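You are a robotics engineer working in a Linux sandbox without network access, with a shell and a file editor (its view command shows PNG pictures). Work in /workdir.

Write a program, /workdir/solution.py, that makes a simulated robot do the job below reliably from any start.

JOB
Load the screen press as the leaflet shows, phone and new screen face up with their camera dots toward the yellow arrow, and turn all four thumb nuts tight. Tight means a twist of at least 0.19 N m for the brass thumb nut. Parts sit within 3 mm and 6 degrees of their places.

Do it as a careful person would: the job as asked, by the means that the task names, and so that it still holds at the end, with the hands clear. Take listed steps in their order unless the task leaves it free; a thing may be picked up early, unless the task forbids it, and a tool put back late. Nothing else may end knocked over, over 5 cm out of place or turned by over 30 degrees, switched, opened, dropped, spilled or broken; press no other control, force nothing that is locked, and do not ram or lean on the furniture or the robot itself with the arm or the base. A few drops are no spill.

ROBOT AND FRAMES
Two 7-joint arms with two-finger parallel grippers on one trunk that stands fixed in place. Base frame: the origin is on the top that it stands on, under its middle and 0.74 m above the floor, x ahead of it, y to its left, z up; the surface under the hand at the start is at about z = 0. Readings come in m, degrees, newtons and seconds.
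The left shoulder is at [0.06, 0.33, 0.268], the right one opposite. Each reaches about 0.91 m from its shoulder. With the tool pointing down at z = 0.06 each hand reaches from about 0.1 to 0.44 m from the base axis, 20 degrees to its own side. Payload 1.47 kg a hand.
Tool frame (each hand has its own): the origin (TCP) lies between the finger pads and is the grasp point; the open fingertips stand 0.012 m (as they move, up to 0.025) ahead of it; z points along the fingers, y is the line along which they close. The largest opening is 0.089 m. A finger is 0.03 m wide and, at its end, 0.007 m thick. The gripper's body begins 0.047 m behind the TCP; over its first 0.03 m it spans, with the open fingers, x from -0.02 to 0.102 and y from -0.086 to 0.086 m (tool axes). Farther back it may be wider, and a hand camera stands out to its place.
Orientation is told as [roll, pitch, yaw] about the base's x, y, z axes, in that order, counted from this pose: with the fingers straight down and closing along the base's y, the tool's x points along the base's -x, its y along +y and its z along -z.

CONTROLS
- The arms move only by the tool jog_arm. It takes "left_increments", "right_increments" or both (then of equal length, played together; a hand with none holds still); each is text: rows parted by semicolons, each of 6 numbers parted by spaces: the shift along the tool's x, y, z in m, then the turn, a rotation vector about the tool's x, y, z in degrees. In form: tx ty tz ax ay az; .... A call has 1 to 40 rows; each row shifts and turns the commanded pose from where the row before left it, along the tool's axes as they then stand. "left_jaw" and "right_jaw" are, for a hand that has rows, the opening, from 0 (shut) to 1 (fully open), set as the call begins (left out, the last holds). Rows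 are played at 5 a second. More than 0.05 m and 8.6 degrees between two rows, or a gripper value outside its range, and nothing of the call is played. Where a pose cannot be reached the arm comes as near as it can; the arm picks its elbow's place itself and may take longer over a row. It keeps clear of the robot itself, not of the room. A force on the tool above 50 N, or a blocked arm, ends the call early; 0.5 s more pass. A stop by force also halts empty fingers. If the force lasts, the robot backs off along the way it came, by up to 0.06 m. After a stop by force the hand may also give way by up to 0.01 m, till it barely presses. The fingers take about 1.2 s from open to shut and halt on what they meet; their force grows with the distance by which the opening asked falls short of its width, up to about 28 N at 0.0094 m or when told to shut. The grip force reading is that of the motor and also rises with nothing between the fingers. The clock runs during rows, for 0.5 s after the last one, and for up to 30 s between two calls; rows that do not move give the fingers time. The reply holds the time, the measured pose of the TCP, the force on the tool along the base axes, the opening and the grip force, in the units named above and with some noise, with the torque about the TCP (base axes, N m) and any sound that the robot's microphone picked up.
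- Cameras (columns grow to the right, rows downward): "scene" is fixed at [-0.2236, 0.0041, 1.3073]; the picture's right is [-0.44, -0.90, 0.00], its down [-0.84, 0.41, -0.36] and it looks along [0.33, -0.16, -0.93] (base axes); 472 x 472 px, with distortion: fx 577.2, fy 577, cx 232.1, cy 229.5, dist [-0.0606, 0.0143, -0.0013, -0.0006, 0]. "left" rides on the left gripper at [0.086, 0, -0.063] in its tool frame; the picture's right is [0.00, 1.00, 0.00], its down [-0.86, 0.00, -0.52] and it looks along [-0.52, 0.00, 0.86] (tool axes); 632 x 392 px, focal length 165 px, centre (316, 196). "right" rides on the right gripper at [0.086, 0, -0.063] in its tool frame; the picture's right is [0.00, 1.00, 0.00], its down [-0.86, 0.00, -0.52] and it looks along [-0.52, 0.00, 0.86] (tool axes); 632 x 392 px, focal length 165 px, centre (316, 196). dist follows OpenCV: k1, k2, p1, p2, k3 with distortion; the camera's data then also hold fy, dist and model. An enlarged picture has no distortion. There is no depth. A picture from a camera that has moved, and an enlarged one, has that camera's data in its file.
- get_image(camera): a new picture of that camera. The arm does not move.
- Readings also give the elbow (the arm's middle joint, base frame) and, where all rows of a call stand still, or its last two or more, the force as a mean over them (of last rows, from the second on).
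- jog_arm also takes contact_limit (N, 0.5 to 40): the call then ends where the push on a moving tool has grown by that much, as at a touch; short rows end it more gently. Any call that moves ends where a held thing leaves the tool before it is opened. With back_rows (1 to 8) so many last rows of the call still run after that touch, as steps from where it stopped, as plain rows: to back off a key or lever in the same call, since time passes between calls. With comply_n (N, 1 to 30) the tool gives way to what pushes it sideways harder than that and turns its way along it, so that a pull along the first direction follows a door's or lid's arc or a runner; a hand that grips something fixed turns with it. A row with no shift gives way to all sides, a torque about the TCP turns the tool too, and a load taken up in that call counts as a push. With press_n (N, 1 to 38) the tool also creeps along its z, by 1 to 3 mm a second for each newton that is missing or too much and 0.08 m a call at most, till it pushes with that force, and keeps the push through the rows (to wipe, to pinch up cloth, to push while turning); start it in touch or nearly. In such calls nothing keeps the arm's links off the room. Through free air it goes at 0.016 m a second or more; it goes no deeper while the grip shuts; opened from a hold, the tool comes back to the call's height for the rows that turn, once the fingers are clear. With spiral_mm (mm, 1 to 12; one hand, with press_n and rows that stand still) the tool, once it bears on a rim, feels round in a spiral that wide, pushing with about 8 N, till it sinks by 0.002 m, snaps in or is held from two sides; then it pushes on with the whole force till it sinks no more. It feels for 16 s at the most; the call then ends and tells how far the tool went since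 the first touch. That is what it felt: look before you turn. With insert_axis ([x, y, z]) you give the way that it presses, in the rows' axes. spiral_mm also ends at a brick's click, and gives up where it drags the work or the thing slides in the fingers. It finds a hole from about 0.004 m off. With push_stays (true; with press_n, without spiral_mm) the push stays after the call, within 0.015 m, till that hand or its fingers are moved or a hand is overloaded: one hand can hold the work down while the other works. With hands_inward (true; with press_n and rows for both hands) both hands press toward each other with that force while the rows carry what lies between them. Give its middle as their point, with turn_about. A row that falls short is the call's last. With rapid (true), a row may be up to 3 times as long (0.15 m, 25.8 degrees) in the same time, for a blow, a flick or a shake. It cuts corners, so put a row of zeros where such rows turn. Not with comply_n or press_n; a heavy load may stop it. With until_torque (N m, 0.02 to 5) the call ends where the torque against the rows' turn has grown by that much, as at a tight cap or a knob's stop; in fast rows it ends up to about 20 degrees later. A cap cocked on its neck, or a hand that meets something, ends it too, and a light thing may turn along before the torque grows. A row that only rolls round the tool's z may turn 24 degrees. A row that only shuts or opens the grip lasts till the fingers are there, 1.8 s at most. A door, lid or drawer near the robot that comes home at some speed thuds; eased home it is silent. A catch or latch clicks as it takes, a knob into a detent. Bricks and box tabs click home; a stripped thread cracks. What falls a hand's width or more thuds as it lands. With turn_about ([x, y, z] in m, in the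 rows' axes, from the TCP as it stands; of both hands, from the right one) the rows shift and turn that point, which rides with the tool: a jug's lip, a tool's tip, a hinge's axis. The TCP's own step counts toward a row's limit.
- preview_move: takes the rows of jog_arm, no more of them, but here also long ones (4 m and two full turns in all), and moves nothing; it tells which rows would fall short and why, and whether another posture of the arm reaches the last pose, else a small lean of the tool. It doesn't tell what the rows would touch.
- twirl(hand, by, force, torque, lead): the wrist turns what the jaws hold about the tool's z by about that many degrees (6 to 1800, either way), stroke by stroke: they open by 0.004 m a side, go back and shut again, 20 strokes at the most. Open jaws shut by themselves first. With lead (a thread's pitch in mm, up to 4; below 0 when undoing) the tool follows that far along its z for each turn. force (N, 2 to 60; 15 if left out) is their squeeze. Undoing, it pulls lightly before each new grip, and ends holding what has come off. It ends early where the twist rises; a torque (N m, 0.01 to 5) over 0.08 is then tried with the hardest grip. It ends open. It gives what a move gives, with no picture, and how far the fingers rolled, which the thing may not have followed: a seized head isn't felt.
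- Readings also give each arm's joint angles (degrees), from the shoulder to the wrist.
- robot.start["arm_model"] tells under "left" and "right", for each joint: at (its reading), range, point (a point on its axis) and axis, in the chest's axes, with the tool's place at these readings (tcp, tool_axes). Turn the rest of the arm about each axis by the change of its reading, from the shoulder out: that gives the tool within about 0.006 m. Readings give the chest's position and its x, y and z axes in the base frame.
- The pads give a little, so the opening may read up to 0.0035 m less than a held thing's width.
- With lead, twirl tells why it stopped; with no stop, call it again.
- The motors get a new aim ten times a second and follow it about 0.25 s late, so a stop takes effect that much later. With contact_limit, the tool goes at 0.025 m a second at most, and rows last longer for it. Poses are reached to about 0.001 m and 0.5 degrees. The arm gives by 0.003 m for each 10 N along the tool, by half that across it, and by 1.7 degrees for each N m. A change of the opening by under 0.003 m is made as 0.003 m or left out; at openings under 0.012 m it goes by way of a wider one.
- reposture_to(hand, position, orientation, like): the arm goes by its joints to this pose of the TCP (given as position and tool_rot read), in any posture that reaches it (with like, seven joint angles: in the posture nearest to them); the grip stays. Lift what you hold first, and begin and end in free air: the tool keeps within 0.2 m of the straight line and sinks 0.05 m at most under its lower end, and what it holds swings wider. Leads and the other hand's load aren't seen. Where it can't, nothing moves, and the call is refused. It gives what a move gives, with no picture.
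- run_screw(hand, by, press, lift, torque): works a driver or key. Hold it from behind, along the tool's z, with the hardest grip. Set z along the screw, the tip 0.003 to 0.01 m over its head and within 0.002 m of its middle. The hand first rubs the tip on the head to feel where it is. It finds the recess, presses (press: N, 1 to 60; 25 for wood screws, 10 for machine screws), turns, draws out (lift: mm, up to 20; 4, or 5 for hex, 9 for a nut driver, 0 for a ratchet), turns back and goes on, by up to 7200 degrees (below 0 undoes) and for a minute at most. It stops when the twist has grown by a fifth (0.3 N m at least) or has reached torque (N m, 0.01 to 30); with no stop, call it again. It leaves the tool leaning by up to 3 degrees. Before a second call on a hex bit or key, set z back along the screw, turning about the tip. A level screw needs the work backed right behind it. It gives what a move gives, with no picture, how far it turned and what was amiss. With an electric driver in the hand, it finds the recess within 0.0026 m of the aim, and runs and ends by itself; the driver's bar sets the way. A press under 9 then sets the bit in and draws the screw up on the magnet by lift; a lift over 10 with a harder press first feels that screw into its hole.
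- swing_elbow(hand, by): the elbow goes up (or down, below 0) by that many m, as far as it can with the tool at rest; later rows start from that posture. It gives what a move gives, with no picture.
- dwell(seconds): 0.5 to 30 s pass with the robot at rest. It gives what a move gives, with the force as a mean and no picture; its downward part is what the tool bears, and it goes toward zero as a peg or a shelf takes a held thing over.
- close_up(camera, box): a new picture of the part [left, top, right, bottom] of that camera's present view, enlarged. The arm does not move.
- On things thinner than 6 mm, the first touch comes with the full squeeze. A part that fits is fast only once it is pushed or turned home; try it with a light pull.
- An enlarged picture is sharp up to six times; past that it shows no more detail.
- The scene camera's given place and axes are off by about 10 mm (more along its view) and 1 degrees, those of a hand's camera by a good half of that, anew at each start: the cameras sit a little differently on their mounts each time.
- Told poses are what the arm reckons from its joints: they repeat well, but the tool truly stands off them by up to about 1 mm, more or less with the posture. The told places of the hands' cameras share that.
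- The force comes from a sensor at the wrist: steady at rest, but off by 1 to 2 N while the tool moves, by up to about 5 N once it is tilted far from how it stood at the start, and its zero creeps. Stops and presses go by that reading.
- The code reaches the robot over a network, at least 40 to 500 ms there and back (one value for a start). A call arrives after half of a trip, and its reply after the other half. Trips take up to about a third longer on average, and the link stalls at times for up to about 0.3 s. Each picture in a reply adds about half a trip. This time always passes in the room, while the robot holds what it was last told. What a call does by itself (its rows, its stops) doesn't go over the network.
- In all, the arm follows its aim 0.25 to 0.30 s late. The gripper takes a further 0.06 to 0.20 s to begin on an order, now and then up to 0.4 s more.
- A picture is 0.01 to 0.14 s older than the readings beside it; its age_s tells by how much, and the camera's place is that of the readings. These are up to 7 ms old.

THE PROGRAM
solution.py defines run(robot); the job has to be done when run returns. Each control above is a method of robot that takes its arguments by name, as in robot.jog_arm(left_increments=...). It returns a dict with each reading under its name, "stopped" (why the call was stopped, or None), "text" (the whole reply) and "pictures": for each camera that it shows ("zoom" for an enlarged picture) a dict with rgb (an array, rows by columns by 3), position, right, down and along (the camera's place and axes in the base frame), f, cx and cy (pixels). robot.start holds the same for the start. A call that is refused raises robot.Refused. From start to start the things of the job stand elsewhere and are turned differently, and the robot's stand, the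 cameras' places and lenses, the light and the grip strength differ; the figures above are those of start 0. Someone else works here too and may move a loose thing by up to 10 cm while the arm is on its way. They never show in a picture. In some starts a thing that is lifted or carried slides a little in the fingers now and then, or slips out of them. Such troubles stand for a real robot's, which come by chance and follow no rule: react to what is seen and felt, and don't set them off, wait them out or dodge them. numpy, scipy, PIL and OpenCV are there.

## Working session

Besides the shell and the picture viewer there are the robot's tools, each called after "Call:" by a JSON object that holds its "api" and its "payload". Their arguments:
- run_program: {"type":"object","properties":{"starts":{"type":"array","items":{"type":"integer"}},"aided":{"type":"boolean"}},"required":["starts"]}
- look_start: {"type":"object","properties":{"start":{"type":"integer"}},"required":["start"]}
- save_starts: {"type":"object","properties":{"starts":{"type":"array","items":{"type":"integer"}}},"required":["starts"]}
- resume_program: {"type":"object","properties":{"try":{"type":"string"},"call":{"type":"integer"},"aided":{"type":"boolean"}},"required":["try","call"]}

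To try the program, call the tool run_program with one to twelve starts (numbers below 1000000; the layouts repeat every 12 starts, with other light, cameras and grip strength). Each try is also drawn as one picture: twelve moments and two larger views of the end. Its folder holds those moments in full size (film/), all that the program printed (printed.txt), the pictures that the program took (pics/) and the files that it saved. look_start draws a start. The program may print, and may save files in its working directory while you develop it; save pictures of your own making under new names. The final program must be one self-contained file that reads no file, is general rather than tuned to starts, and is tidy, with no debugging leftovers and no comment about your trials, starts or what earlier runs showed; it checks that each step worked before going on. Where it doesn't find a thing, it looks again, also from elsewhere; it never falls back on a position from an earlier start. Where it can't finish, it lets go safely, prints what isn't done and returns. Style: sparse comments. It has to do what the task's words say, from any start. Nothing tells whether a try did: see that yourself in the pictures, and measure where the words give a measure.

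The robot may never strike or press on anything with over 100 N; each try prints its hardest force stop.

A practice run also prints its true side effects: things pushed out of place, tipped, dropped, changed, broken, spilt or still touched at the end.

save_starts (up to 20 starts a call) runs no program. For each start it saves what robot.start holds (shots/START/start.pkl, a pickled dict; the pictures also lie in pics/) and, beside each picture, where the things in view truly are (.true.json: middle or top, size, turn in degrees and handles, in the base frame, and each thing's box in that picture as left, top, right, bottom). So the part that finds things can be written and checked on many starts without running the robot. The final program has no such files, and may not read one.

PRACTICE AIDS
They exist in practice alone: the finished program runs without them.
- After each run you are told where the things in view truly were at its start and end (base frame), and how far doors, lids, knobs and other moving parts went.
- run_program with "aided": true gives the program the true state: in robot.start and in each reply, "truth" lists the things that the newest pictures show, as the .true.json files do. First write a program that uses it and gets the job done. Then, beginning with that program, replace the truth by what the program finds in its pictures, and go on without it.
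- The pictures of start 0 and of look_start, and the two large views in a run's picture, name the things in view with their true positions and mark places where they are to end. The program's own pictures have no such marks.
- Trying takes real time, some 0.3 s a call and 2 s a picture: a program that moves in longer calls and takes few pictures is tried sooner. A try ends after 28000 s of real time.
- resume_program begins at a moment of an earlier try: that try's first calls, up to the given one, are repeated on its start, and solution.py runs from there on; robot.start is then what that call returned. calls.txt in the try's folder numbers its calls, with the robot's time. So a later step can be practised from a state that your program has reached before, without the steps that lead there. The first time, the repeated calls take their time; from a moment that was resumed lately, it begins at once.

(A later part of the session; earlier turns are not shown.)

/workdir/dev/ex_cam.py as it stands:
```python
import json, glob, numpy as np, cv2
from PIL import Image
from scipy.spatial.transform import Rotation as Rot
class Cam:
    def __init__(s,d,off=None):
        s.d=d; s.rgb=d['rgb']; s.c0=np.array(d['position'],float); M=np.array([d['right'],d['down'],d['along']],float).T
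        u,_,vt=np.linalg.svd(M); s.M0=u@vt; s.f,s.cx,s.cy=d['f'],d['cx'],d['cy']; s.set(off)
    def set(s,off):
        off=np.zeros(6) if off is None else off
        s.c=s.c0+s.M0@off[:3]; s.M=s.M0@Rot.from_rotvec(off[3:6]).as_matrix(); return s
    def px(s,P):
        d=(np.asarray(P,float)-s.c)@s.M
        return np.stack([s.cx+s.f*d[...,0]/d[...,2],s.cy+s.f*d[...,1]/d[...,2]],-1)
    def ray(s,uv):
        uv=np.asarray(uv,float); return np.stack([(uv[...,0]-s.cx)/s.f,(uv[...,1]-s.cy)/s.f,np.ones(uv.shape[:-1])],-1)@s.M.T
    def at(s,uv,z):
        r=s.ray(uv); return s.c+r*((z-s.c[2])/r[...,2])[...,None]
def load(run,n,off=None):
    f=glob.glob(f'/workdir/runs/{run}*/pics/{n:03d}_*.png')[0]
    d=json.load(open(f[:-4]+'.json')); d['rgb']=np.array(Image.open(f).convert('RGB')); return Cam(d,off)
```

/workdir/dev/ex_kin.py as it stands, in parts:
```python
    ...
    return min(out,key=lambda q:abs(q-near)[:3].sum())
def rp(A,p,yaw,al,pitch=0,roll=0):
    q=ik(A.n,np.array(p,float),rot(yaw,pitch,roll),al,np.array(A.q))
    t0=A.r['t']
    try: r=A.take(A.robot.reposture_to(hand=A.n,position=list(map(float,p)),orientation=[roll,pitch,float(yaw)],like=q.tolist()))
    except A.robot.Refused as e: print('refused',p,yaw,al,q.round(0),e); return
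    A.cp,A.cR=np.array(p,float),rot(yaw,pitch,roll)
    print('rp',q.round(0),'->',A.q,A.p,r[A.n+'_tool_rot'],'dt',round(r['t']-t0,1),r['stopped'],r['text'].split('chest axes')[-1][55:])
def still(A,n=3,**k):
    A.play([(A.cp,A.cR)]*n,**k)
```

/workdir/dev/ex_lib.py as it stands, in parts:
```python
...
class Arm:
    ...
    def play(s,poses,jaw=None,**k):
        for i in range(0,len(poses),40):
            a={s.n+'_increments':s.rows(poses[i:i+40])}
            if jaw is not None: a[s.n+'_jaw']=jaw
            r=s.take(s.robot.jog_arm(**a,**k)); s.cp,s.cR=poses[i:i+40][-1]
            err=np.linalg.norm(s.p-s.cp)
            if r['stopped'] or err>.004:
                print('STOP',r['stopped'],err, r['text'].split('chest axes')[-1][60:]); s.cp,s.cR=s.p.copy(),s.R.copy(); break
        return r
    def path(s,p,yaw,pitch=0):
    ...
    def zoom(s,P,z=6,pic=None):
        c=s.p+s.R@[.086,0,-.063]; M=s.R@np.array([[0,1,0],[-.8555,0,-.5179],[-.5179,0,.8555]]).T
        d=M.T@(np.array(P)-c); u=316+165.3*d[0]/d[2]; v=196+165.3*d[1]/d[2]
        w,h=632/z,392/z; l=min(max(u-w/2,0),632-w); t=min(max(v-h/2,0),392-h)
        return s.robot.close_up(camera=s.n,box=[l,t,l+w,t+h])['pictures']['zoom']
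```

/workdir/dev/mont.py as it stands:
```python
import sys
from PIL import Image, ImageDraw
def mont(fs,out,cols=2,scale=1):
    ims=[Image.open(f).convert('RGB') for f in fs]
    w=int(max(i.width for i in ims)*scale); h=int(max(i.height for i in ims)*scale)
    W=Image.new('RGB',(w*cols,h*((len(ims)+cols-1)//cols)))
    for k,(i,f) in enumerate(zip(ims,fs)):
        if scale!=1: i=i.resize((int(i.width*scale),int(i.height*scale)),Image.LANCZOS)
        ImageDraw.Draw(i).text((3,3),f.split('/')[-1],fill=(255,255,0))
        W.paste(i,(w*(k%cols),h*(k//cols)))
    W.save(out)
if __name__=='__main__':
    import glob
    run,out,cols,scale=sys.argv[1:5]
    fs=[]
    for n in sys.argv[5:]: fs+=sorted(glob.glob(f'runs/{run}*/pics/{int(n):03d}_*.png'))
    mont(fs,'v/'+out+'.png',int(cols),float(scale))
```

View /workdir/v/a.png

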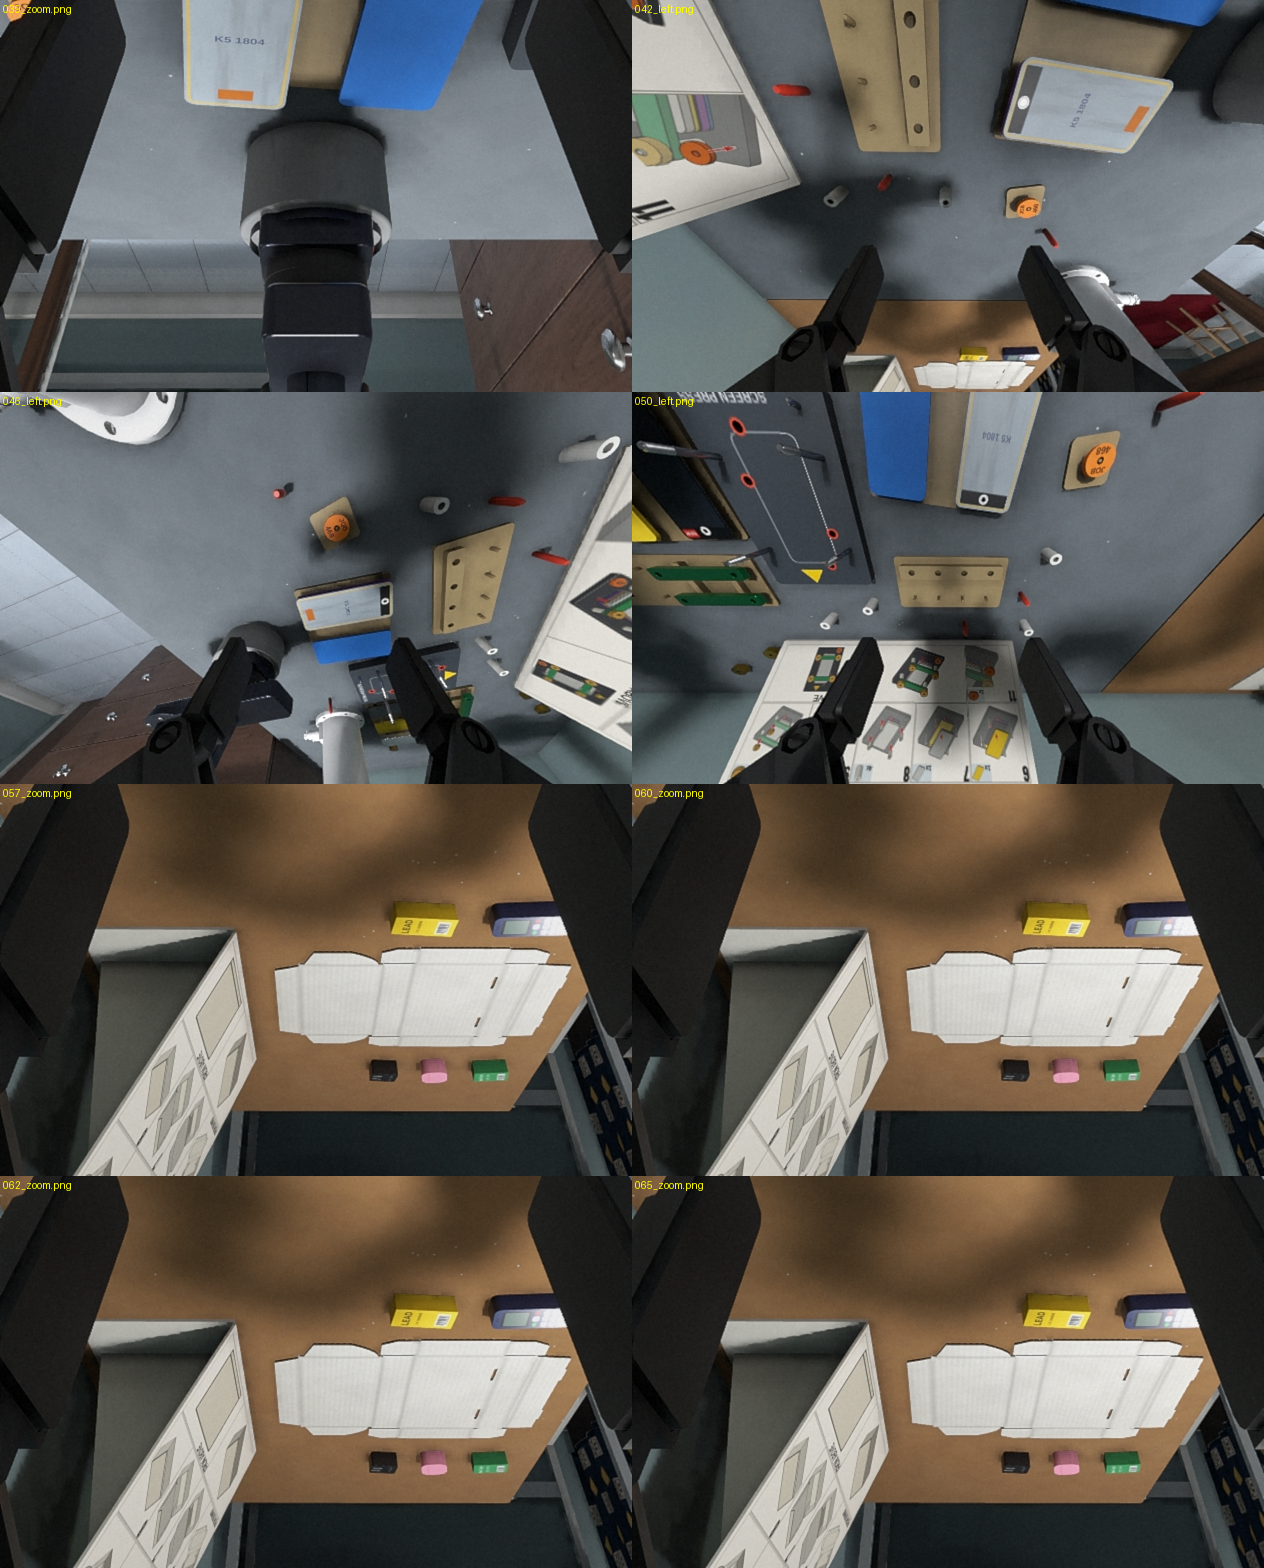

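```bash
cd /workdir; sed -i "s/s.f,s.cx,s.cy=d\['f'\],d\['cx'\],d\['cy'\]/s.f,s.cx,s.cy=d['f'],d['cx']-.5,d['cy']-.5/" dev/ex_cam.py; cat >> dev/ex_cam.py <<'E'
from scipy.ndimage import map_coordinates, gaussian_filter1d
def seek(img,uv,n,reach):
    t=np.arange(-reach-2,reach+2.01,.25); S=uv[:,None]+t[None,:,None]*n[:,None]
    v=map_coordinates(img,[S[...,1],S[...,0]],order=1,mode='nearest'); g=-gaussian_filter1d(v,3,axis=1,order=1)*4
    g=g[:,7:-7]; t=t[7:-7]; k=np.clip(g.argmax(1),1,len(t)-2); i=np.arange(len(k))
    a,b,c=g[i,k-1],g[i,k],g[i,k+1]; d=t[k]+.25*np.clip((a-c)/(2*(a-2*b+c)-1e-9),-1,1)
    return d,b
E
cat > dev/t4.py <<'E'
import sys; sys.path.insert(0,'dev')
from ex_cam import *
from scipy.optimize import least_squares
np.set_printoptions(precision=4,suppress=True,linewidth=170)
def rings(c):
    a=c.rgb.astype(float); red=(a[...,0]-np.maximum(a[...,1],a[...,2]))/(a.sum(-1)+30)
    m=((red>.07)&(a[...,1]<.68*a[...,0])).astype(np.uint8)
    cs,h=cv2.findContours(m,cv2.RETR_EXTERNAL,cv2.CHAIN_APPROX_NONE); o=[]
    ch=a[...,0]-(a[...,1]+a[...,2])/2
    for q in cs:
        if len(q)<15: continue
        P=c.at(q[:,0].astype(float),.014)[:,:2]; s,r=cv2.minEnclosingCircle(P.astype(np.float32))
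        if not(.004<r<.008 and abs(s[1]+.18)<.06 and .14<s[0]<.33): continue
        t=np.linspace(0,2*np.pi,40,endpoint=False); U=np.c_[np.cos(t),np.sin(t),0*t]; C=np.r_[s,.014]
        for it in range(3):
            uv=c.px(C+r*U); T=c.px(C+r*U+1e-4*U[:,[1,0,2]]*[-1,1,0])-uv; n=T[:,::-1]*[1,-1]; n/=np.linalg.norm(n,axis=1)[:,None]; n*=np.sign(((uv-c.px(C))*n).sum(1))[:,None]
            d,b=seek(ch,uv,n,2); P=c.at(uv+d[:,None]*n,.014)[:,:2]
            z=np.linalg.lstsq(np.c_[2*P,np.ones(len(P))],(P**2).sum(1),rcond=None)[0]; r=np.sqrt(z[2]+z[0]**2+z[1]**2); C[:2]=z[:2]
        o.append(np.r_[C,r])
    return np.array(sorted(o,key=lambda a:a[0]))
D={'left':[load('007',n) for n in (6,10,13,17,20,24,27,31,34)],'right':[load('007',n) for n in (73,76,80,83,87,91,94,97,101,104)]}
for arm,cams in D.items():
    obs=[]
    for c in cams:
        o=rings(c); obs.append(c.px(o[:,:3]) if len(o)==4 else None)
    print([o is not None for o in obs]); cams=[c for c,o in zip(cams,obs) if o is not None]; obs=[o for o in obs if o is not None]
    def res(x):
        P=np.c_[x[7:15].reshape(4,2),np.full(4,x[6])]
        return np.concatenate([(c.set(x[:6]).px(P)-o).ravel() for c,o in zip(cams,obs)]+[x[:3]/.005*.1,[(x[6]-.014)/.0001]])
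    x0=np.r_[np.zeros(6),.014,cams[0].at(obs[0],.014)[:,:2].ravel()]
    s=least_squares(res,x0); x=s.x; print(arm,x[:3]*1e3,np.degrees(x[3:6]),x[6]); print(s.fun[:-4].reshape(-1,8).round(2)); np.save(f'dev/off0{arm}.npy',x[:6])
    print('sd',np.sqrt(np.diag(np.linalg.inv(s.jac.T@s.jac)))[:7]*.2*1e3)
    P=x[7:].reshape(4,2); C=P.mean(0); print(C*1e3,(P-C)*1e3)
    print('per view',np.array([(c.at(o,.014)[:,:2].mean(0)-C)*1e3 for c,o in zip(cams,obs)]).T.round(2))
E
python3 dev/t4.py
```

```text
[True, True, False, True, True, True, True, True, True]
left [-3.3299 -6.7049  5.2951] [ 0.0669  0.4523 -0.3898] 0.01400008017019117
[[-0.45  0.3   0.28  0.11  0.25 -0.04  0.18 -0.01]
 [-0.06 -0.6   0.2  -0.15  0.27 -0.18  0.3  -0.1 ]
 [ 0.47  0.38 -0.02  0.05 -0.08 -0.03 -0.22 -0.06]
 [-2.31  1.99  0.19 -0.19  0.15 -0.29  0.23 -0.31]
 [ 0.3  -0.06  0.03  0.07  0.01  0.1   0.02  0.01]
 [ 0.43 -0.17 -0.12  0.07  0.03  0.12 -0.03  0.3 ]
 [ 0.33 -0.2   0.04 -0.11 -0.11 -0.21 -0.1  -0.34]
 [ 0.23 -0.25 -0.09 -0.09 -0.09 -0.   -0.1   0.05]]
sd [0.1648 0.1548 0.1044 0.8196 0.8836 0.5955 0.02  ]
[ 232.4472 -171.9813] [[-66.3382 -18.364 ]
 [-25.9623 -33.6162]
 [ 25.8463  33.7569]
 [ 66.4543  18.2234]]
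per view [[-0.    0.02  0.01  0.31  0.02  0.02 -0.14 -0.08]
 [-0.07  0.2   0.08 -0.27  0.07  0.06  0.06 -0.  ]]
[True, True, True, True, True, True, True, True, True, True]
right [-8.5306  0.7865  4.2896] [ 0.1776 -0.1977 -0.4717] 0.013999958962956917
[[ 0.1   0.33 -0.37  0.4   0.06  0.17  0.05  0.16]
 [ 0.08 -0.13  0.06  0.23  0.27 -0.22  0.36 -0.28]
 [-0.05 -0.33  0.77 -0.34  0.22 -0.36  0.16 -0.31]
 [ 0.86 -0.26 -2.08  4.18  0.59 -0.18  0.68  0.06]
 [-0.2  -0.37  0.68 -0.37  0.2  -0.36  0.14 -0.36]
 [-0.39  0.09 -0.87  0.38 -0.17  0.1  -0.04  0.45]
 [ 0.21 -0.18 -0.15 -0.12  0.1  -0.52  0.05 -0.65]
 [ 0.18 -0.21 -0.39  0.11  0.19 -0.22  0.05 -0.12]
 [-0.38 -0.18 -0.81 -0.16 -0.49 -0.51 -0.52 -0.68]
 [ 0.24  0.04 -0.07  0.3   0.4   0.11  0.41  0.21]]
sd [0.1628 0.154  0.1065 0.814  0.861  0.5963 0.02  ]
[ 231.6722 -173.9432] [[-66.4402 -18.063 ]
 [-26.0538 -33.3977]
 [ 25.9561  33.5351]
 [ 66.5379  17.9257]]
per view [[ 0.2   0.09  0.27 -0.51  0.26  0.05 -0.26 -0.07 -0.34  0.18]
 [-0.01  0.12  0.03  0.35  0.07 -0.24  0.13  0.02 -0.2   0.13]]
```

```bash
cd /workdir; cat > dev/t5.py <<'E'
import sys; sys.path.insert(0,'dev')
from ex_cam import *
from PIL import ImageDraw
off=np.load('dev/off0right.npy'); C=np.array([.2317,-.1739,0])
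cams=[load('007',n,off) for n in (73,76,80,83,87,91,94,97,101,104)]
xs=np.arange(.12,-.12,-.00025); ys=np.arange(.08,-.08,-.00025)
X,Y=np.meshgrid(xs,ys,indexing='ij')
ims=[]
for z in (.014,):
    st=[]
    for c in cams:
        uv=c.px(np.stack([X,Y,0*X+z],-1)+C).astype(np.float32); a=cv2.remap(c.rgb.astype(np.float32),uv[...,0],uv[...,1],cv2.INTER_LINEAR,borderValue=(np.nan,)*3); st.append(a)
    a=np.nanmedian(st,0); im=Image.fromarray((255*(np.nan_to_num(a)/255.)**.7).astype(np.uint8)); d=ImageDraw.Draw(im)
    for x in range(-110,111,10): d.line([0,(120-x)*4,12,(120-x)*4],fill=(255,255,0)); d.text((14,(120-x)*4-5),str(x))
    for y in range(-70,71,10): d.line([(80-y)*4,0,(80-y)*4,12],fill=(255,255,0)); d.text(((80-y)*4-6,14),str(y))
    im.save('v/a.png')
# side views of a stud
W=Image.new('RGB',(1200,560))
for k,(n,sx,sy) in enumerate(((20,1,1),(21,1,-1),(22,-1,1),(23,-1,-1))):
    c=load('005',n,off); P=C+[.046*sx,.05*sy,0]; d=P-c.c; d[2]=0; d/=np.linalg.norm(d); e=np.cross(d,[0,0,1])
    zs=np.arange(.075,.005,-.000125); us=np.arange(-.01875,.01875,.000125); Z,U=np.meshgrid(zs,us,indexing='ij')
    uv=c.px(P+U[...,None]*e+Z[...,None]*np.array([0,0,1])).astype(np.float32)
    im=Image.fromarray((255*(cv2.remap(c.rgb,uv[...,0],uv[...,1],cv2.INTER_LINEAR)/255)**.6).astype(np.uint8)); dr=ImageDraw.Draw(im); dr.line([150,0,150,560],fill=(255,0,0))
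    for z in range(10,75,5): dr.text((2,(75-z)*8-5),str(z)+'-')
    W.paste(im,(300*k,0))
W.save('v/b.png')
E
python3 dev/t5.py 2>/dev/null
```

```text
(no output)
```

View /workdir/v/a.png

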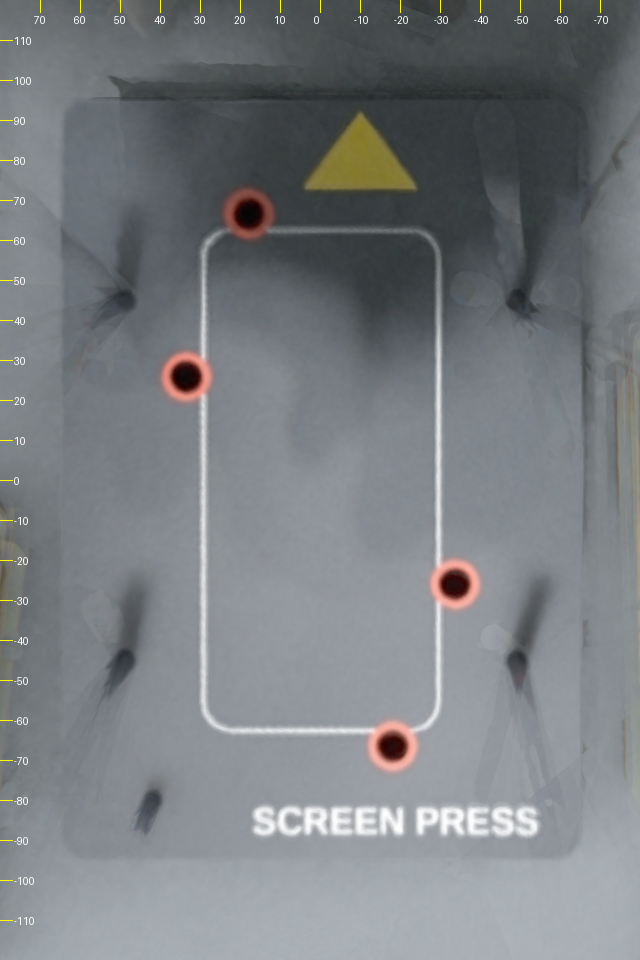

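View /workdir/v/b.png

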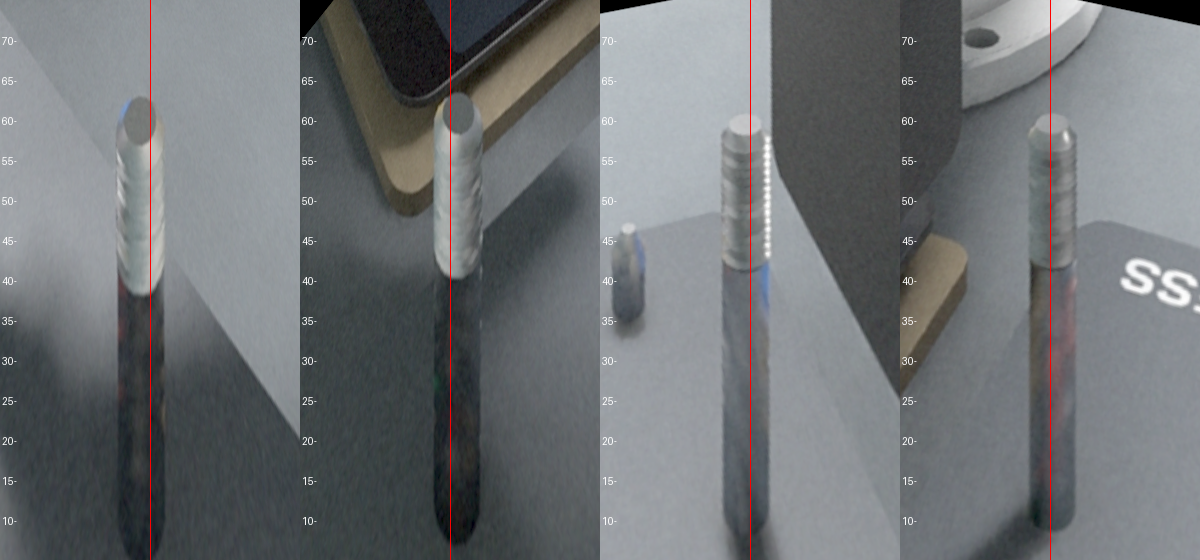

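```bash
cd /workdir; cat > dev/t6.py <<'E'
import sys; sys.path.insert(0,'dev')
from ex_cam import *
from PIL import ImageDraw
np.set_printoptions(precision=3,suppress=True)
L=np.load('dev/off0left.npy'); Rr=np.load('dev/off0right.npy')
def tri(*obs):
    A=np.zeros((3,3)); b=np.zeros(3)
    for c,uv in obs:
        r=c.ray(uv); r/=np.linalg.norm(r); M=np.eye(3)-np.outer(r,r); A+=M; b+=M@c.c
    return np.linalg.solve(A,b)
a=load('003',3,L); b=load('004',3,L); r=load('003',0,L)
print(a.at([223,199],0),a.at([386,200],0))
d=json.load(open('start0/pics/000_right.json')); d['rgb']=None; r=Cam(d,Rr)
p=r.at([412,151],0); print(p)
ray=r.ray([517,335]); t=(p[1]-r.c[1])/ray[1]; print('top',r.c+t*ray)
ray=a.ray([300,349]); 
for z in (.2,.25,.3): print(a.at([300,349],z))
# pole on the plane y=0 from scene pictures and hand pictures
import pickle
W=Image.new('RGB',(1500,800))
xs=np.arange(-.25,.2,.001); zs=np.arange(.75,-.05,-.001); Z,X=np.meshgrid(zs,xs,indexing='ij')
for k,c in enumerate([Cam(pickle.load(open('shots/1/start.pkl','rb'))['pictures']['scene']),load('007',46,L),load('005',51,L)]):
    uv=c.px(np.stack([X,0*X,Z],-1)).astype(np.float32); im=Image.fromarray((255*(cv2.remap(c.rgb,uv[...,0],uv[...,1],cv2.INTER_LINEAR)/255)**.6).astype(np.uint8)); dr=ImageDraw.Draw(im)
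    for x in range(-200,200,50): dr.line([x+250,0,x+250,800],fill=(255,255,0)); dr.text((x+250,0),str(x))
    for z in range(0,750,50): dr.line([0,750-z,450,750-z],fill=(255,255,0)); dr.text((0,750-z),str(z))
    W.paste(im,(500*k,0))
W.save('v/a.png')
E
python3 dev/t6.py
```

```text
[ 0.459 -0.306  0.   ] [0.459 0.132 0.   ]
[ 0.454 -0.3    0.   ]
top [ 0.56  -0.3    0.278]
[ 0.83 -0.1   0.2 ]
[ 0.655 -0.089  0.25 ]
[ 0.481 -0.078  0.3  ]
```

View /workdir/v/a.png

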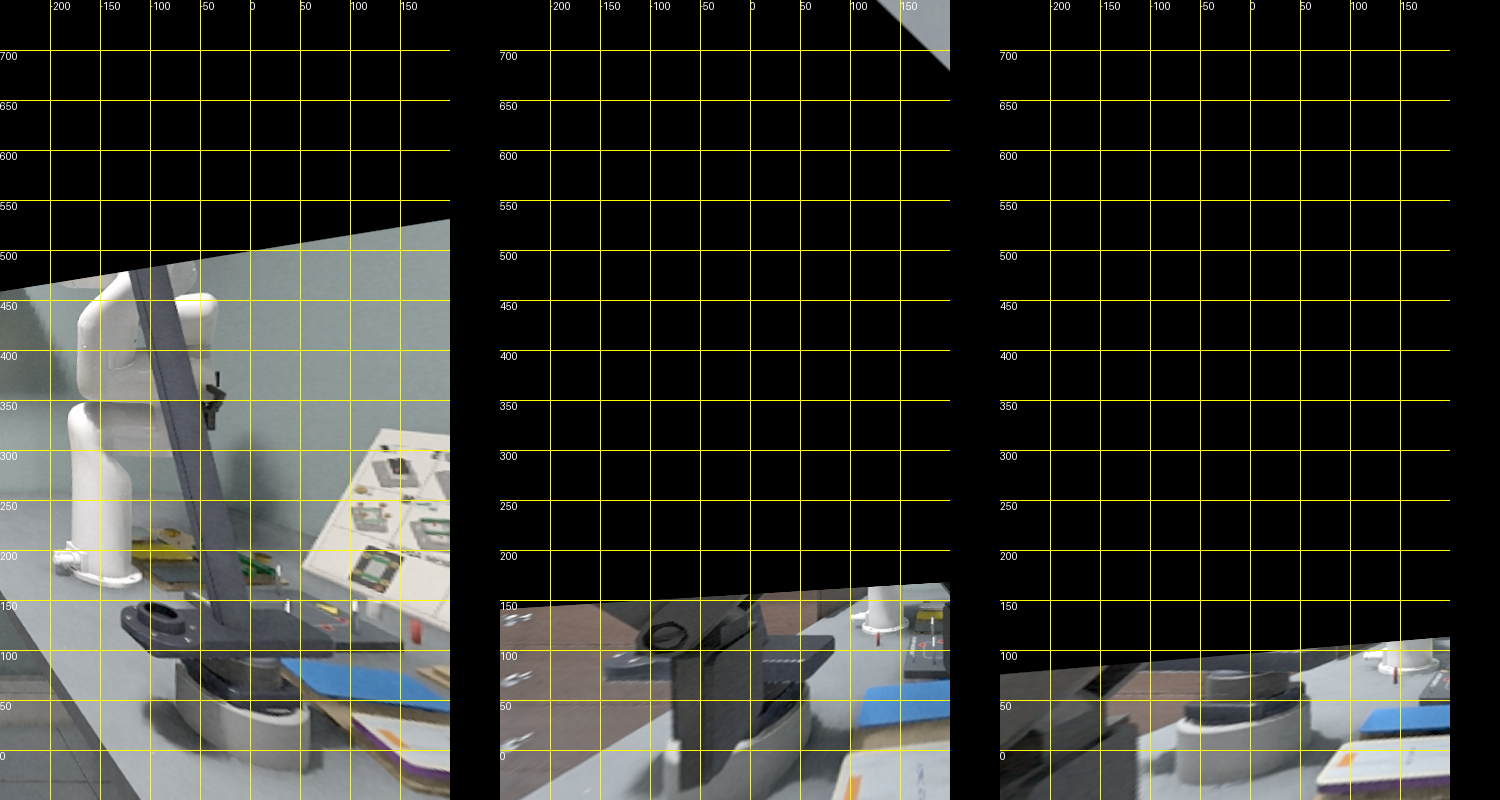

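```bash
cd /workdir; cat >> dev/ex_kin.py <<'E'
def tip(w): return .012+math.sqrt(.055**2-(.035465-(.0889-w)/2)**2)-.042039
def line(A,p,step=.02,**k):
    p=np.array(p,float); n=int(np.linalg.norm(p-A.cp)/step)+1; a=A.cp.copy()
    r=A.play([(a+(p-a)*i/n,A.cR) for i in range(1,n+1)]+[(p,A.cR)]*2,**k); show(A,'line'); return r
def show(A,t):
    r=A.r; print(t,round(r['t'],1),A.p,r[A.n+'_tool_rot'],'F',r[A.n+'_force'],'T',r[A.n+'_wrist_torque'],'w',r[A.n+'_opening'],r[A.n+'_grasp_force'],[l for l in r['text'].split('chest axes')[-1].split('\n')[1:]])
def grip(A,w,n=6): still(A,n,jaw=w/.0889); show(A,'grip')
E
sed -i 's/^def rp(A,p,yaw,al,pitch=0,roll=0):/def rp(A,p,yaw,al,pitch=0,roll=0,verbose=False):/; s/^    print(.rp.,q.round/    if verbose: print("rp",q.round/' dev/ex_kin.py
cat dev/ex_lib.py dev/ex_kin.py > solution.py; cat >> solution.py <<'E'
def run(robot):
    L,R=Arm(robot,'left'),Arm(robot,'right')
    C=np.array([.23245,-.17198,0]); Q=Rot.from_euler('z',.2,degrees=True).as_matrix()
    def P(x,y,z): return C+Q@[x,y,z]
    rp(L,[.30,.1,.22],250,0); rp(L,[.30,.1,.22],270,0,0,0)
    rp(R,[.30,-.25,.12],-90,0); L.zoom(R.p+[0,0,.05],3)
    rp(R,[.30,-.25,.12],-180,0); L.zoom(R.p+[0,0,.05],3)
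    still(R,8,jaw=.2); L.zoom(R.p+[0,0,.05],3)
    rp(R,[.30,-.25,.12],-90,0);L.zoom(R.p+[0,0,.05],3)
    rp(R,[.3,-.5,.2],-180,0)
    rp(L,[.33,.2,.1],150,0); grip(L,0); line(L,[.33,.2,.035]); line(L,[.33,.2,.015],.001,contact_limit=2); still(L); show(L,'table'); line(L,[.33,.2,.1])
    rp(L,P(0,0,.1),150,0); line(L,P(0,0,.045)); line(L,P(0,0,.025),.001,contact_limit=2); still(L); show(L,'press'); line(L,P(0,0,.1))
    grip(L,.03)
    rp(L,[.35,.111,.1],39,0); L.zoom([.35,.111,.016]); line(L,[.35,.111,.017+.0247]); grip(L,.002); L.zoom(L.p-[0,0,.025],6); line(L,[.35,.111,.12])
    H=P(.026,.0335,0)
    rp(L,H+[0,0,.12],39,0); line(L,H+[0,0,.062]); L.zoom(L.p-[0,0,.035],6)
    line(L,H+[0,0,.035],.001,contact_limit=3); still(L); show(L,'peg'); L.zoom(L.p-[0,0,.035],6)
    grip(L,.014); L.zoom(L.p-[0,0,.035],6); line(L,H+[0,0,.12]); grip(L,.035)
    rp(L,[.284,.131,.12],90,0); line(L,[.284,.131,.013+.025]);  grip(L,.008); L.zoom(L.p-[0,0,.025],6); line(L,[.284,.131,.12])
    H=P(.045,-.049,0)
    rp(L,H+[0,0,.12],180,0); line(L,H+[0,0,.102]); L.zoom(L.p-[0,0,.035],6)
    line(L,H+[0,0,.07],.002,contact_limit=3);  line(L,H+[0,0,.04],.002,contact_limit=3); still(L); show(L,'sleeve'); grip(L,.02); line(L,H+[0,0,.12]); L.zoom(H+[0,0,.03],6)
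E
```

```text
(no output)
```

Call:
{"api": "run_program", "payload": {"starts": [0]}}

```text
start 0: the program ran to its end; ended at 98 s after 53 calls; force stops 0; side effects: none; picture: runs/008_start0/film.png
truly, at the start (base frame, m): blue bed mat middle [0.158, -0.048, 0.015], turned -97.0 degrees; purple phone body middle [0.169, 0.041, 0.017], turned -97.0 degrees; new glass screen middle [0.204, -0.288, 0.014], turned -88.0 degrees; yellow cushion pad middle [0.207, -0.378, 0.015], turned -88.0 degrees; silver pressure plate middle [0.209, -0.468, 0.017], turned -88.0 degrees; red stop peg middle [0.144, 0.192, 0.016], turned 143.0 degrees; white spacer sleeve middle [0.41, 0.131, 0.012], turned -44.0 degrees; red stop peg middle [0.35, 0.111, 0.016], turned 143.0 degrees; white spacer sleeve middle [0.367, -0.12, 0.012], turned -63.0 degrees; red stop peg middle [0.41, 0.028, 0.016], turned -141.0 degrees; white spacer sleeve middle [0.397, -0.194, 0.012], turned 171.0 degrees; white spacer sleeve middle [0.284, 0.131, 0.012], turned 174.0 degrees; green cross bar middle [0.311, -0.332, 0.017], turned -90.0 degrees; green cross bar middle [0.353, -0.332, 0.017], turned -90.0 degrees; orange job token middle [0.187, 0.144, 0.016], turned -82.0 degrees; brass thumb nut middle [0.484, -0.336, 0.007], turned 79.0 degrees
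truly, at the end (base frame, m): blue bed mat middle [0.158, -0.048, 0.015], turned -97.0 degrees; purple phone body middle [0.169, 0.041, 0.017], turned -97.0 degrees; new glass screen middle [0.204, -0.288, 0.014], turned -88.0 degrees; yellow cushion pad middle [0.207, -0.378, 0.015], turned -88.0 degrees; silver pressure plate middle [0.209, -0.468, 0.017], turned -88.0 degrees; red stop peg middle [0.144, 0.192, 0.016], turned 143.0 degrees; white spacer sleeve middle [0.41, 0.131, 0.012], turned -44.0 degrees; red stop peg middle [0.258, -0.139, 0.022], turned 143.0 degrees; white spacer sleeve middle [0.367, -0.12, 0.012], turned -63.0 degrees; red stop peg middle [0.41, 0.028, 0.016], turned -141.0 degrees; white spacer sleeve middle [0.397, -0.194, 0.012], turned 171.0 degrees; red stop peg middle [0.068, -0.218, 0.016], turned -106.0 degrees; white spacer sleeve middle [0.277, -0.221, 0.028], turned -120.0 degrees; green cross bar middle [0.311, -0.332, 0.017], turned -90.0 degrees; green cross bar middle [0.353, -0.332, 0.017], turned -90.0 degrees; orange job token middle [0.187, 0.144, 0.016], turned -82.0 degrees
he row's line, as far along as the tool got"]
peg 66.2 [ 0.2582 -0.1391  0.0479] [0.0, -0.1, 38.9] F [-0.1, -0.4, 0.2] T [0.05, -0.01, 0.0] w 0.008 15.2 []
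grip 68.4 [ 0.2586 -0.1383  0.0477] [-0.1, -0.1, 38.9] F [0.0, -0.1, 0.0] T [0.02, -0.01, -0.01] w 0.014 0.0 []
line 70.3 [ 0.2586 -0.1376  0.1194] [-0.1, -0.1, 38.9] F [0.2, -0.1, 0.1] T [0.01, 0.03, 0.0] w 0.014 0.1 []
grip 72.8 [ 0.2586 -0.1376  0.1193] [-0.1, -0.1, 38.9] F [-0.2, -0.2, 0.1] T [0.02, -0.02, 0.0] w 0.0352 0.1 []
line 76.5 [0.2839 0.131  0.0379] [0.0, 0.1, 90.0] F [-0.1, -0.1, 0.0] T [0.01, -0.02, -0.01] w 0.0352 0.0 []
grip 78.7 [0.2838 0.1311 0.0377] [0.0, 0.1, 90.0] F [-0.1, 0.0, 0.0] T [0.01, -0.03, -0.01] w 0.014 16.4 []
line 80.9 [0.284  0.1314 0.1203] [0.0, 0.1, 90.0] F [0.0, -0.2, -0.2] T [0.04, 0.0, 0.0] w 0.014 16.2 []
line 85.3 [ 0.2776 -0.2209  0.1021] [-0.1, 0.0, 179.9] F [-0.3, -0.3, -0.2] T [0.04, -0.05, 0.01] w 0.0136 16.0 []
STOP stopped in row 10 (left hand): the force on the tool changed by as much as was asked; the commanded pose now lies on the row's line, as far along as the tool got 0.014907627171922037 d in row 10 (left hand): the force on the tool changed by as much as was asked; the commanded pose now lies on the row's line, as far along as the tool got
line 88.1 [ 0.2774 -0.2204  0.0849] [-0.1, 0.0, 179.9] F [-0.3, -0.4, 0.0] T [0.01, -0.01, 0.0] w 0.0136 15.6 ["stopped in row 10 (left hand): the force on the tool changed by as much as was asked; the commanded pose now lies on the row's line, as far along as the tool got"]
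STOP stopped in row 18 (left hand): the force on the tool changed by as much as was asked; the commanded pose now lies on the row's line, as far along as the tool got 0.013902782806520587 d in row 18 (left hand): the force on the tool changed by as much as was asked; the commanded pose now lies on the row's line, as far along as the tool got
line 92.3 [ 0.2776 -0.2211  0.0539] [0.0, 0.0, 179.9] F [-0.1, -0.3, 0.3] T [0.05, -0.02, 0.0] w 0.0136 15.4 ["stopped in row 18 (left hand): the force on the tool changed by as much as was asked; the commanded pose now lies on the row's line, as far along as the tool got"]
sleeve 93.5 [ 0.2775 -0.2212  0.0539] [0.0, 0.0, 179.9] F [-0.2, -0.3, -0.2] T [0.05, -0.02, 0.01] w 0.0136 15.5 []
grip 95.7 [ 0.2779 -0.2205  0.0538] [0.0, 0.0, 179.9] F [0.1, 0.0, -0.1] T [0.01, 0.01, 0.0] w 0.0196 0.0 []
line 97.6 [ 0.2775 -0.2206  0.1204] [0.0, 0.0, 179.9] F [0.1, -0.1, -0.2] T [0.03, 0.01, -0.01] w 0.02 0.0 []
```

```bash
cd /workdir; sed 's/stopped in row \([0-9]*\)[^"]*/STOP\1/' runs/008_start0/printed.txt | grep -v ^STOP | cut -c1-150 | head -18; python3 dev/mont.py 008 a 2 1 $(ls runs/008_start0/pics | grep zoom.png | cut -c1-3 | sed -n '1,4p;6,8p;10,11p')
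```

```text
grip 29.4 [0.3303 0.2002 0.1001] [-0.2, -0.2, 150.0] F [0.2, -0.5, -0.2] T [0.07, 0.02, 0.0] w 0.0 20.0 []
line 31.2 [0.3297 0.2003 0.0348] [-0.2, -0.3, 150.0] F [-0.1, -0.2, -0.2] T [0.03, -0.02, 0.01] w 0.0 20.0 []
line 34.3 [0.3301 0.2001 0.0244] [-0.2, -0.2, 150.0] F [0.0, -0.7, 0.1] T [0.09, -0.05, 0.0] w 0.0 20.0 ["STOP12"]
table 35.5 [0.3301 0.2001 0.0244] [-0.2, -0.2, 150.0] F [0.4, -0.4, 0.3] T [0.04, 0.02, 0.0] w 0.0 19.7 []
line 37.3 [0.3295 0.2001 0.1003] [-0.2, -0.2, 150.0] F [0.4, 0.1, -0.5] T [-0.02, 0.04, 0.0] w 0.0 20.0 []
line 40.7 [ 0.2325 -0.172   0.0454] [-0.1, -0.1, 150.0] F [-0.2, -0.2, -0.1] T [0.03, -0.04, 0.01] w 0.0 20.6 []
line 42.7 [ 0.2327 -0.1722  0.0406] [-0.1, -0.1, 150.0] F [-0.3, -0.2, 0.0] T [0.03, -0.05, -0.01] w 0.0 20.0 ["STOP7"]
press 44.0 [ 0.2327 -0.1724  0.0406] [-0.1, -0.1, 150.0] F [0.0, -0.1, 0.5] T [0.03, -0.01, -0.01] w 0.0 20.2 []
line 45.6 [ 0.2329 -0.1713  0.1001] [-0.1, -0.1, 150.0] F [0.0, -0.2, -0.1] T [0.02, 0.0, -0.01] w 0.0 19.7 []
grip 48.0 [ 0.2329 -0.1713  0.1   ] [-0.1, -0.1, 150.0] F [-0.1, -0.3, 0.0] T [0.04, -0.02, -0.01] w 0.03 0.1 []
line 53.4 [0.3499 0.1109 0.0417] [-0.3, 0.1, 39.2] F [0.0, -0.5, -0.3] T [0.06, -0.02, 0.0] w 0.03 0.0 []
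grip 55.9 [0.3499 0.1109 0.0417] [-0.3, 0.1, 39.2] F [-0.1, -0.7, -0.2] T [0.09, -0.02, 0.01] w 0.008 13.8 []
line 57.9 [0.3496 0.1109 0.1207] [-0.3, 0.1, 39.2] F [0.1, -0.1, 0.0] T [0.01, 0.0, 0.0] w 0.008 13.8 []
line 60.9 [ 0.2581 -0.1383  0.0621] [-0.1, -0.1, 38.9] F [-0.2, -0.2, 0.1] T [0.03, -0.05, 0.0] w 0.008 14.9 []
line 65.0 [ 0.2582 -0.139   0.0479] [0.0, -0.1, 38.9] F [-0.1, -0.3, 0.0] T [0.06, -0.02, 0.0] w 0.008 14.8 ["STOP16"]
peg 66.2 [ 0.2582 -0.1391  0.0479] [0.0, -0.1, 38.9] F [-0.1, -0.4, 0.2] T [0.05, -0.01, 0.0] w 0.008 15.2 []
grip 68.4 [ 0.2586 -0.1383  0.0477] [-0.1, -0.1, 38.9] F [0.0, -0.1, 0.0] T [0.02, -0.01, -0.01] w 0.014 0.0 []
line 70.3 [ 0.2586 -0.1376  0.1194] [-0.1, -0.1, 38.9] F [0.2, -0.1, 0.1] T [0.01, 0.03, 0.0] w 0.014 0.1 []
```

View /workdir/v/a.png

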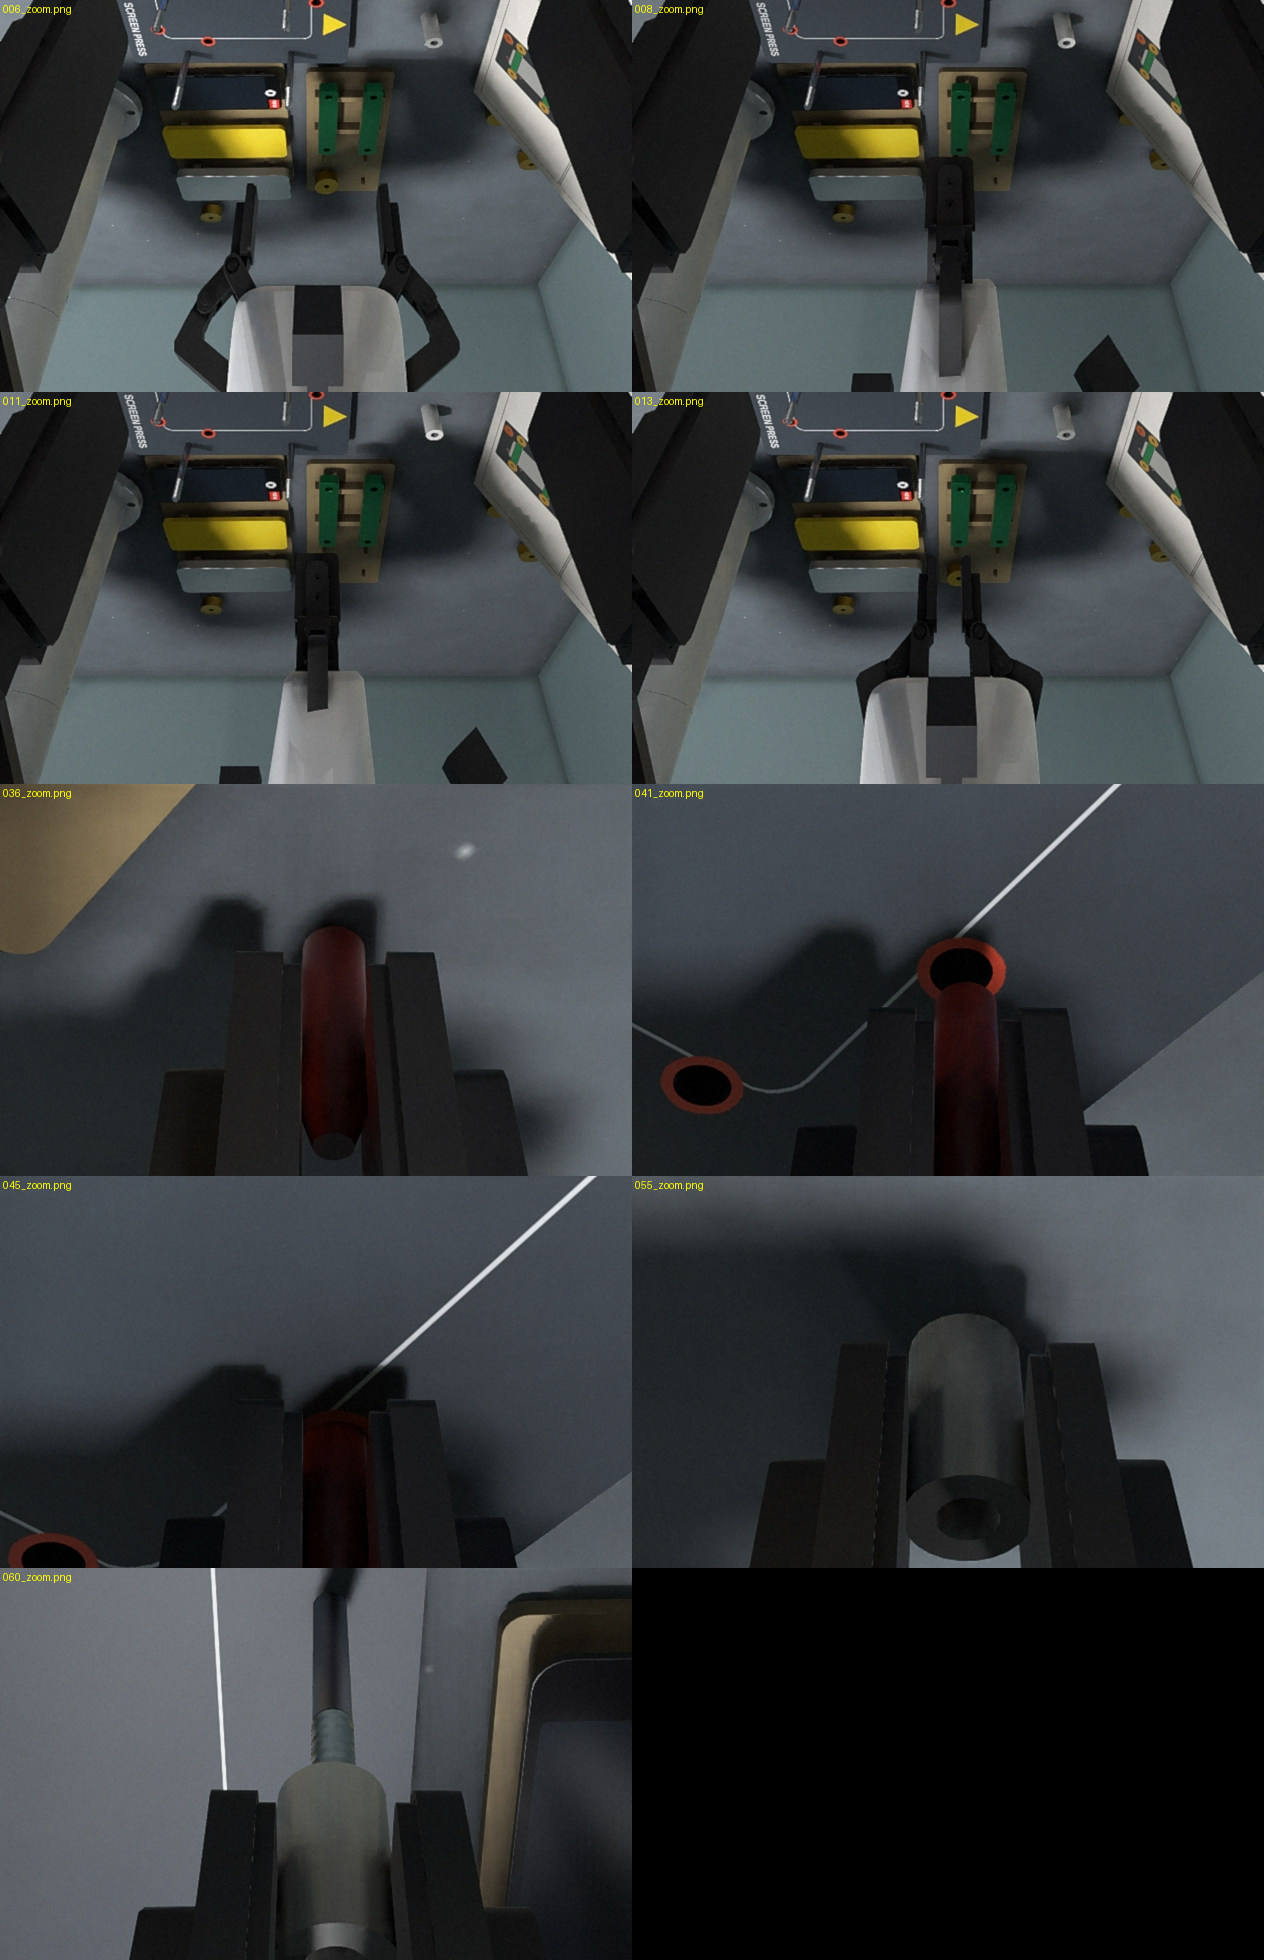

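```bash
cd /workdir; cat > dev/t7.py <<'E'
import sys; sys.path.insert(0,'dev')
from ex_cam import *
from PIL import ImageDraw
L=np.load('dev/off0left.npy')
W=Image.new('RGB',(1500,400))
xs=np.arange(-.125,.125,.0005); zs=np.arange(.16,-.04,-.0005); Z,X=np.meshgrid(zs,xs,indexing='ij')
for k,n in enumerate((6,13,8)):
    c=load('008',n,L); uv=c.px(np.stack([X+.3,0*X-.25,Z+.12],-1)).astype(np.float32); im=Image.fromarray((255*(cv2.remap(c.rgb,uv[...,0],uv[...,1],cv2.INTER_LINEAR)/255)**.5).astype(np.uint8)); dr=ImageDraw.Draw(im)
    for x in range(-120,121,20): dr.line([2*x+250,0,2*x+250,400],fill=(255,255,0)); dr.text((2*x+250,0),str(x))
    for z in range(-20,160,20): dr.line([0,320-2*z,500,320-2*z],fill=(255,255,0)); dr.text((0,320-2*z),str(z))
    W.paste(im,(500*k,0))
W.save('v/a.png')
E
python3 dev/t7.py
python3 - <<'E'
s=open('/workdir/dev/ex_lib.py').read()
s=s.replace("""print('STOP',r['stopped'],err, r['text'].split('chest axes')[-1][60:]); s.cp,s.cR=s.p.copy(),s.R.copy(); break""","""s.cp=np.r_[s.cp[:2],s.p[2]] if "row's line" in r['text'] else s.p.copy(); break""")
open('/workdir/dev/ex_lib.py','w').write(s)
E
cat dev/ex_lib.py dev/ex_kin.py > solution.py; cat >> solution.py <<'E'
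def run(robot):
    L,R=Arm(robot,'left'),Arm(robot,'right')
    C=np.array([.23245,-.17198,0]); Q=Rot.from_euler('z',.2,degrees=True).as_matrix()
    def P(x,y,z): return C+Q@[x,y,z]
    def PR(x,y,z): return np.array([.2317+x,-.1739+y,z])
    rp(R,[.3,-.5,.2],-180,0)
    grip(L,.075); rp(L,[.158,-.048,.12],173,0); L.zoom([.158,-.048,.016],2); line(L,[.158,-.048,.012+.0212]); grip(L,.054); L.zoom(L.p+[.01,0,-.02],2);line(L,[.158,-.048,.12])
    rp(L,P(0,0,.12),180.2,0); line(L,P(0,0,.05)); L.zoom(L.p+[.01,0,-.02],2);line(L,P(0,0,.03),.002,contact_limit=2); grip(L,.066); line(L,P(0,0,.12)); grip(L,.035)
    for S,y in (([.284,.131],-.049),([.41,.131],.049)):
        rp(L,S+[.12],40,0); line(L,S+[.013+.025]);  grip(L,.008); line(L,S+[.12])
        H=P(.045,y,0)
        rp(L,H+[0,0,.12],180,0); line(L,H+[0,0,.102]); line(L,H+[0,0,.054],.002,contact_limit=6); grip(L,.02); line(L,H+[0,0,.12]); grip(L,.035)
    rp(L,[.3,.2,.2],150,0)
    grip(R,.03); rp(R,[.311,-.332,.12],-90,0); R.zoom([.311,-.332,.02],2); line(R,[.311,-.332,.014+.025]); grip(R,.012); line(R,[.311,-.332,.12])
    rp(R,PR(.045,0,.12),-90,0); line(R,PR(.045,0,.093)); R.zoom(R.p+[0,0.01,-.02],2); line(R,PR(.045,0,.06),.002,contact_limit=6); grip(R,.026); line(R,PR(.045,0,.12)); R.zoom(PR(.045,0,.05),2)
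    grip(R,.045); rp(R,[.4,-.4,.15],-45,0); R.zoom([.323,-.45,.01],4); R.zoom([.484,-.336,.01],6)
    print([t for t in R.robot.get_image(camera='right')['truth'] if 'nut' in t['name']])
E
```

```text
(no output)
```

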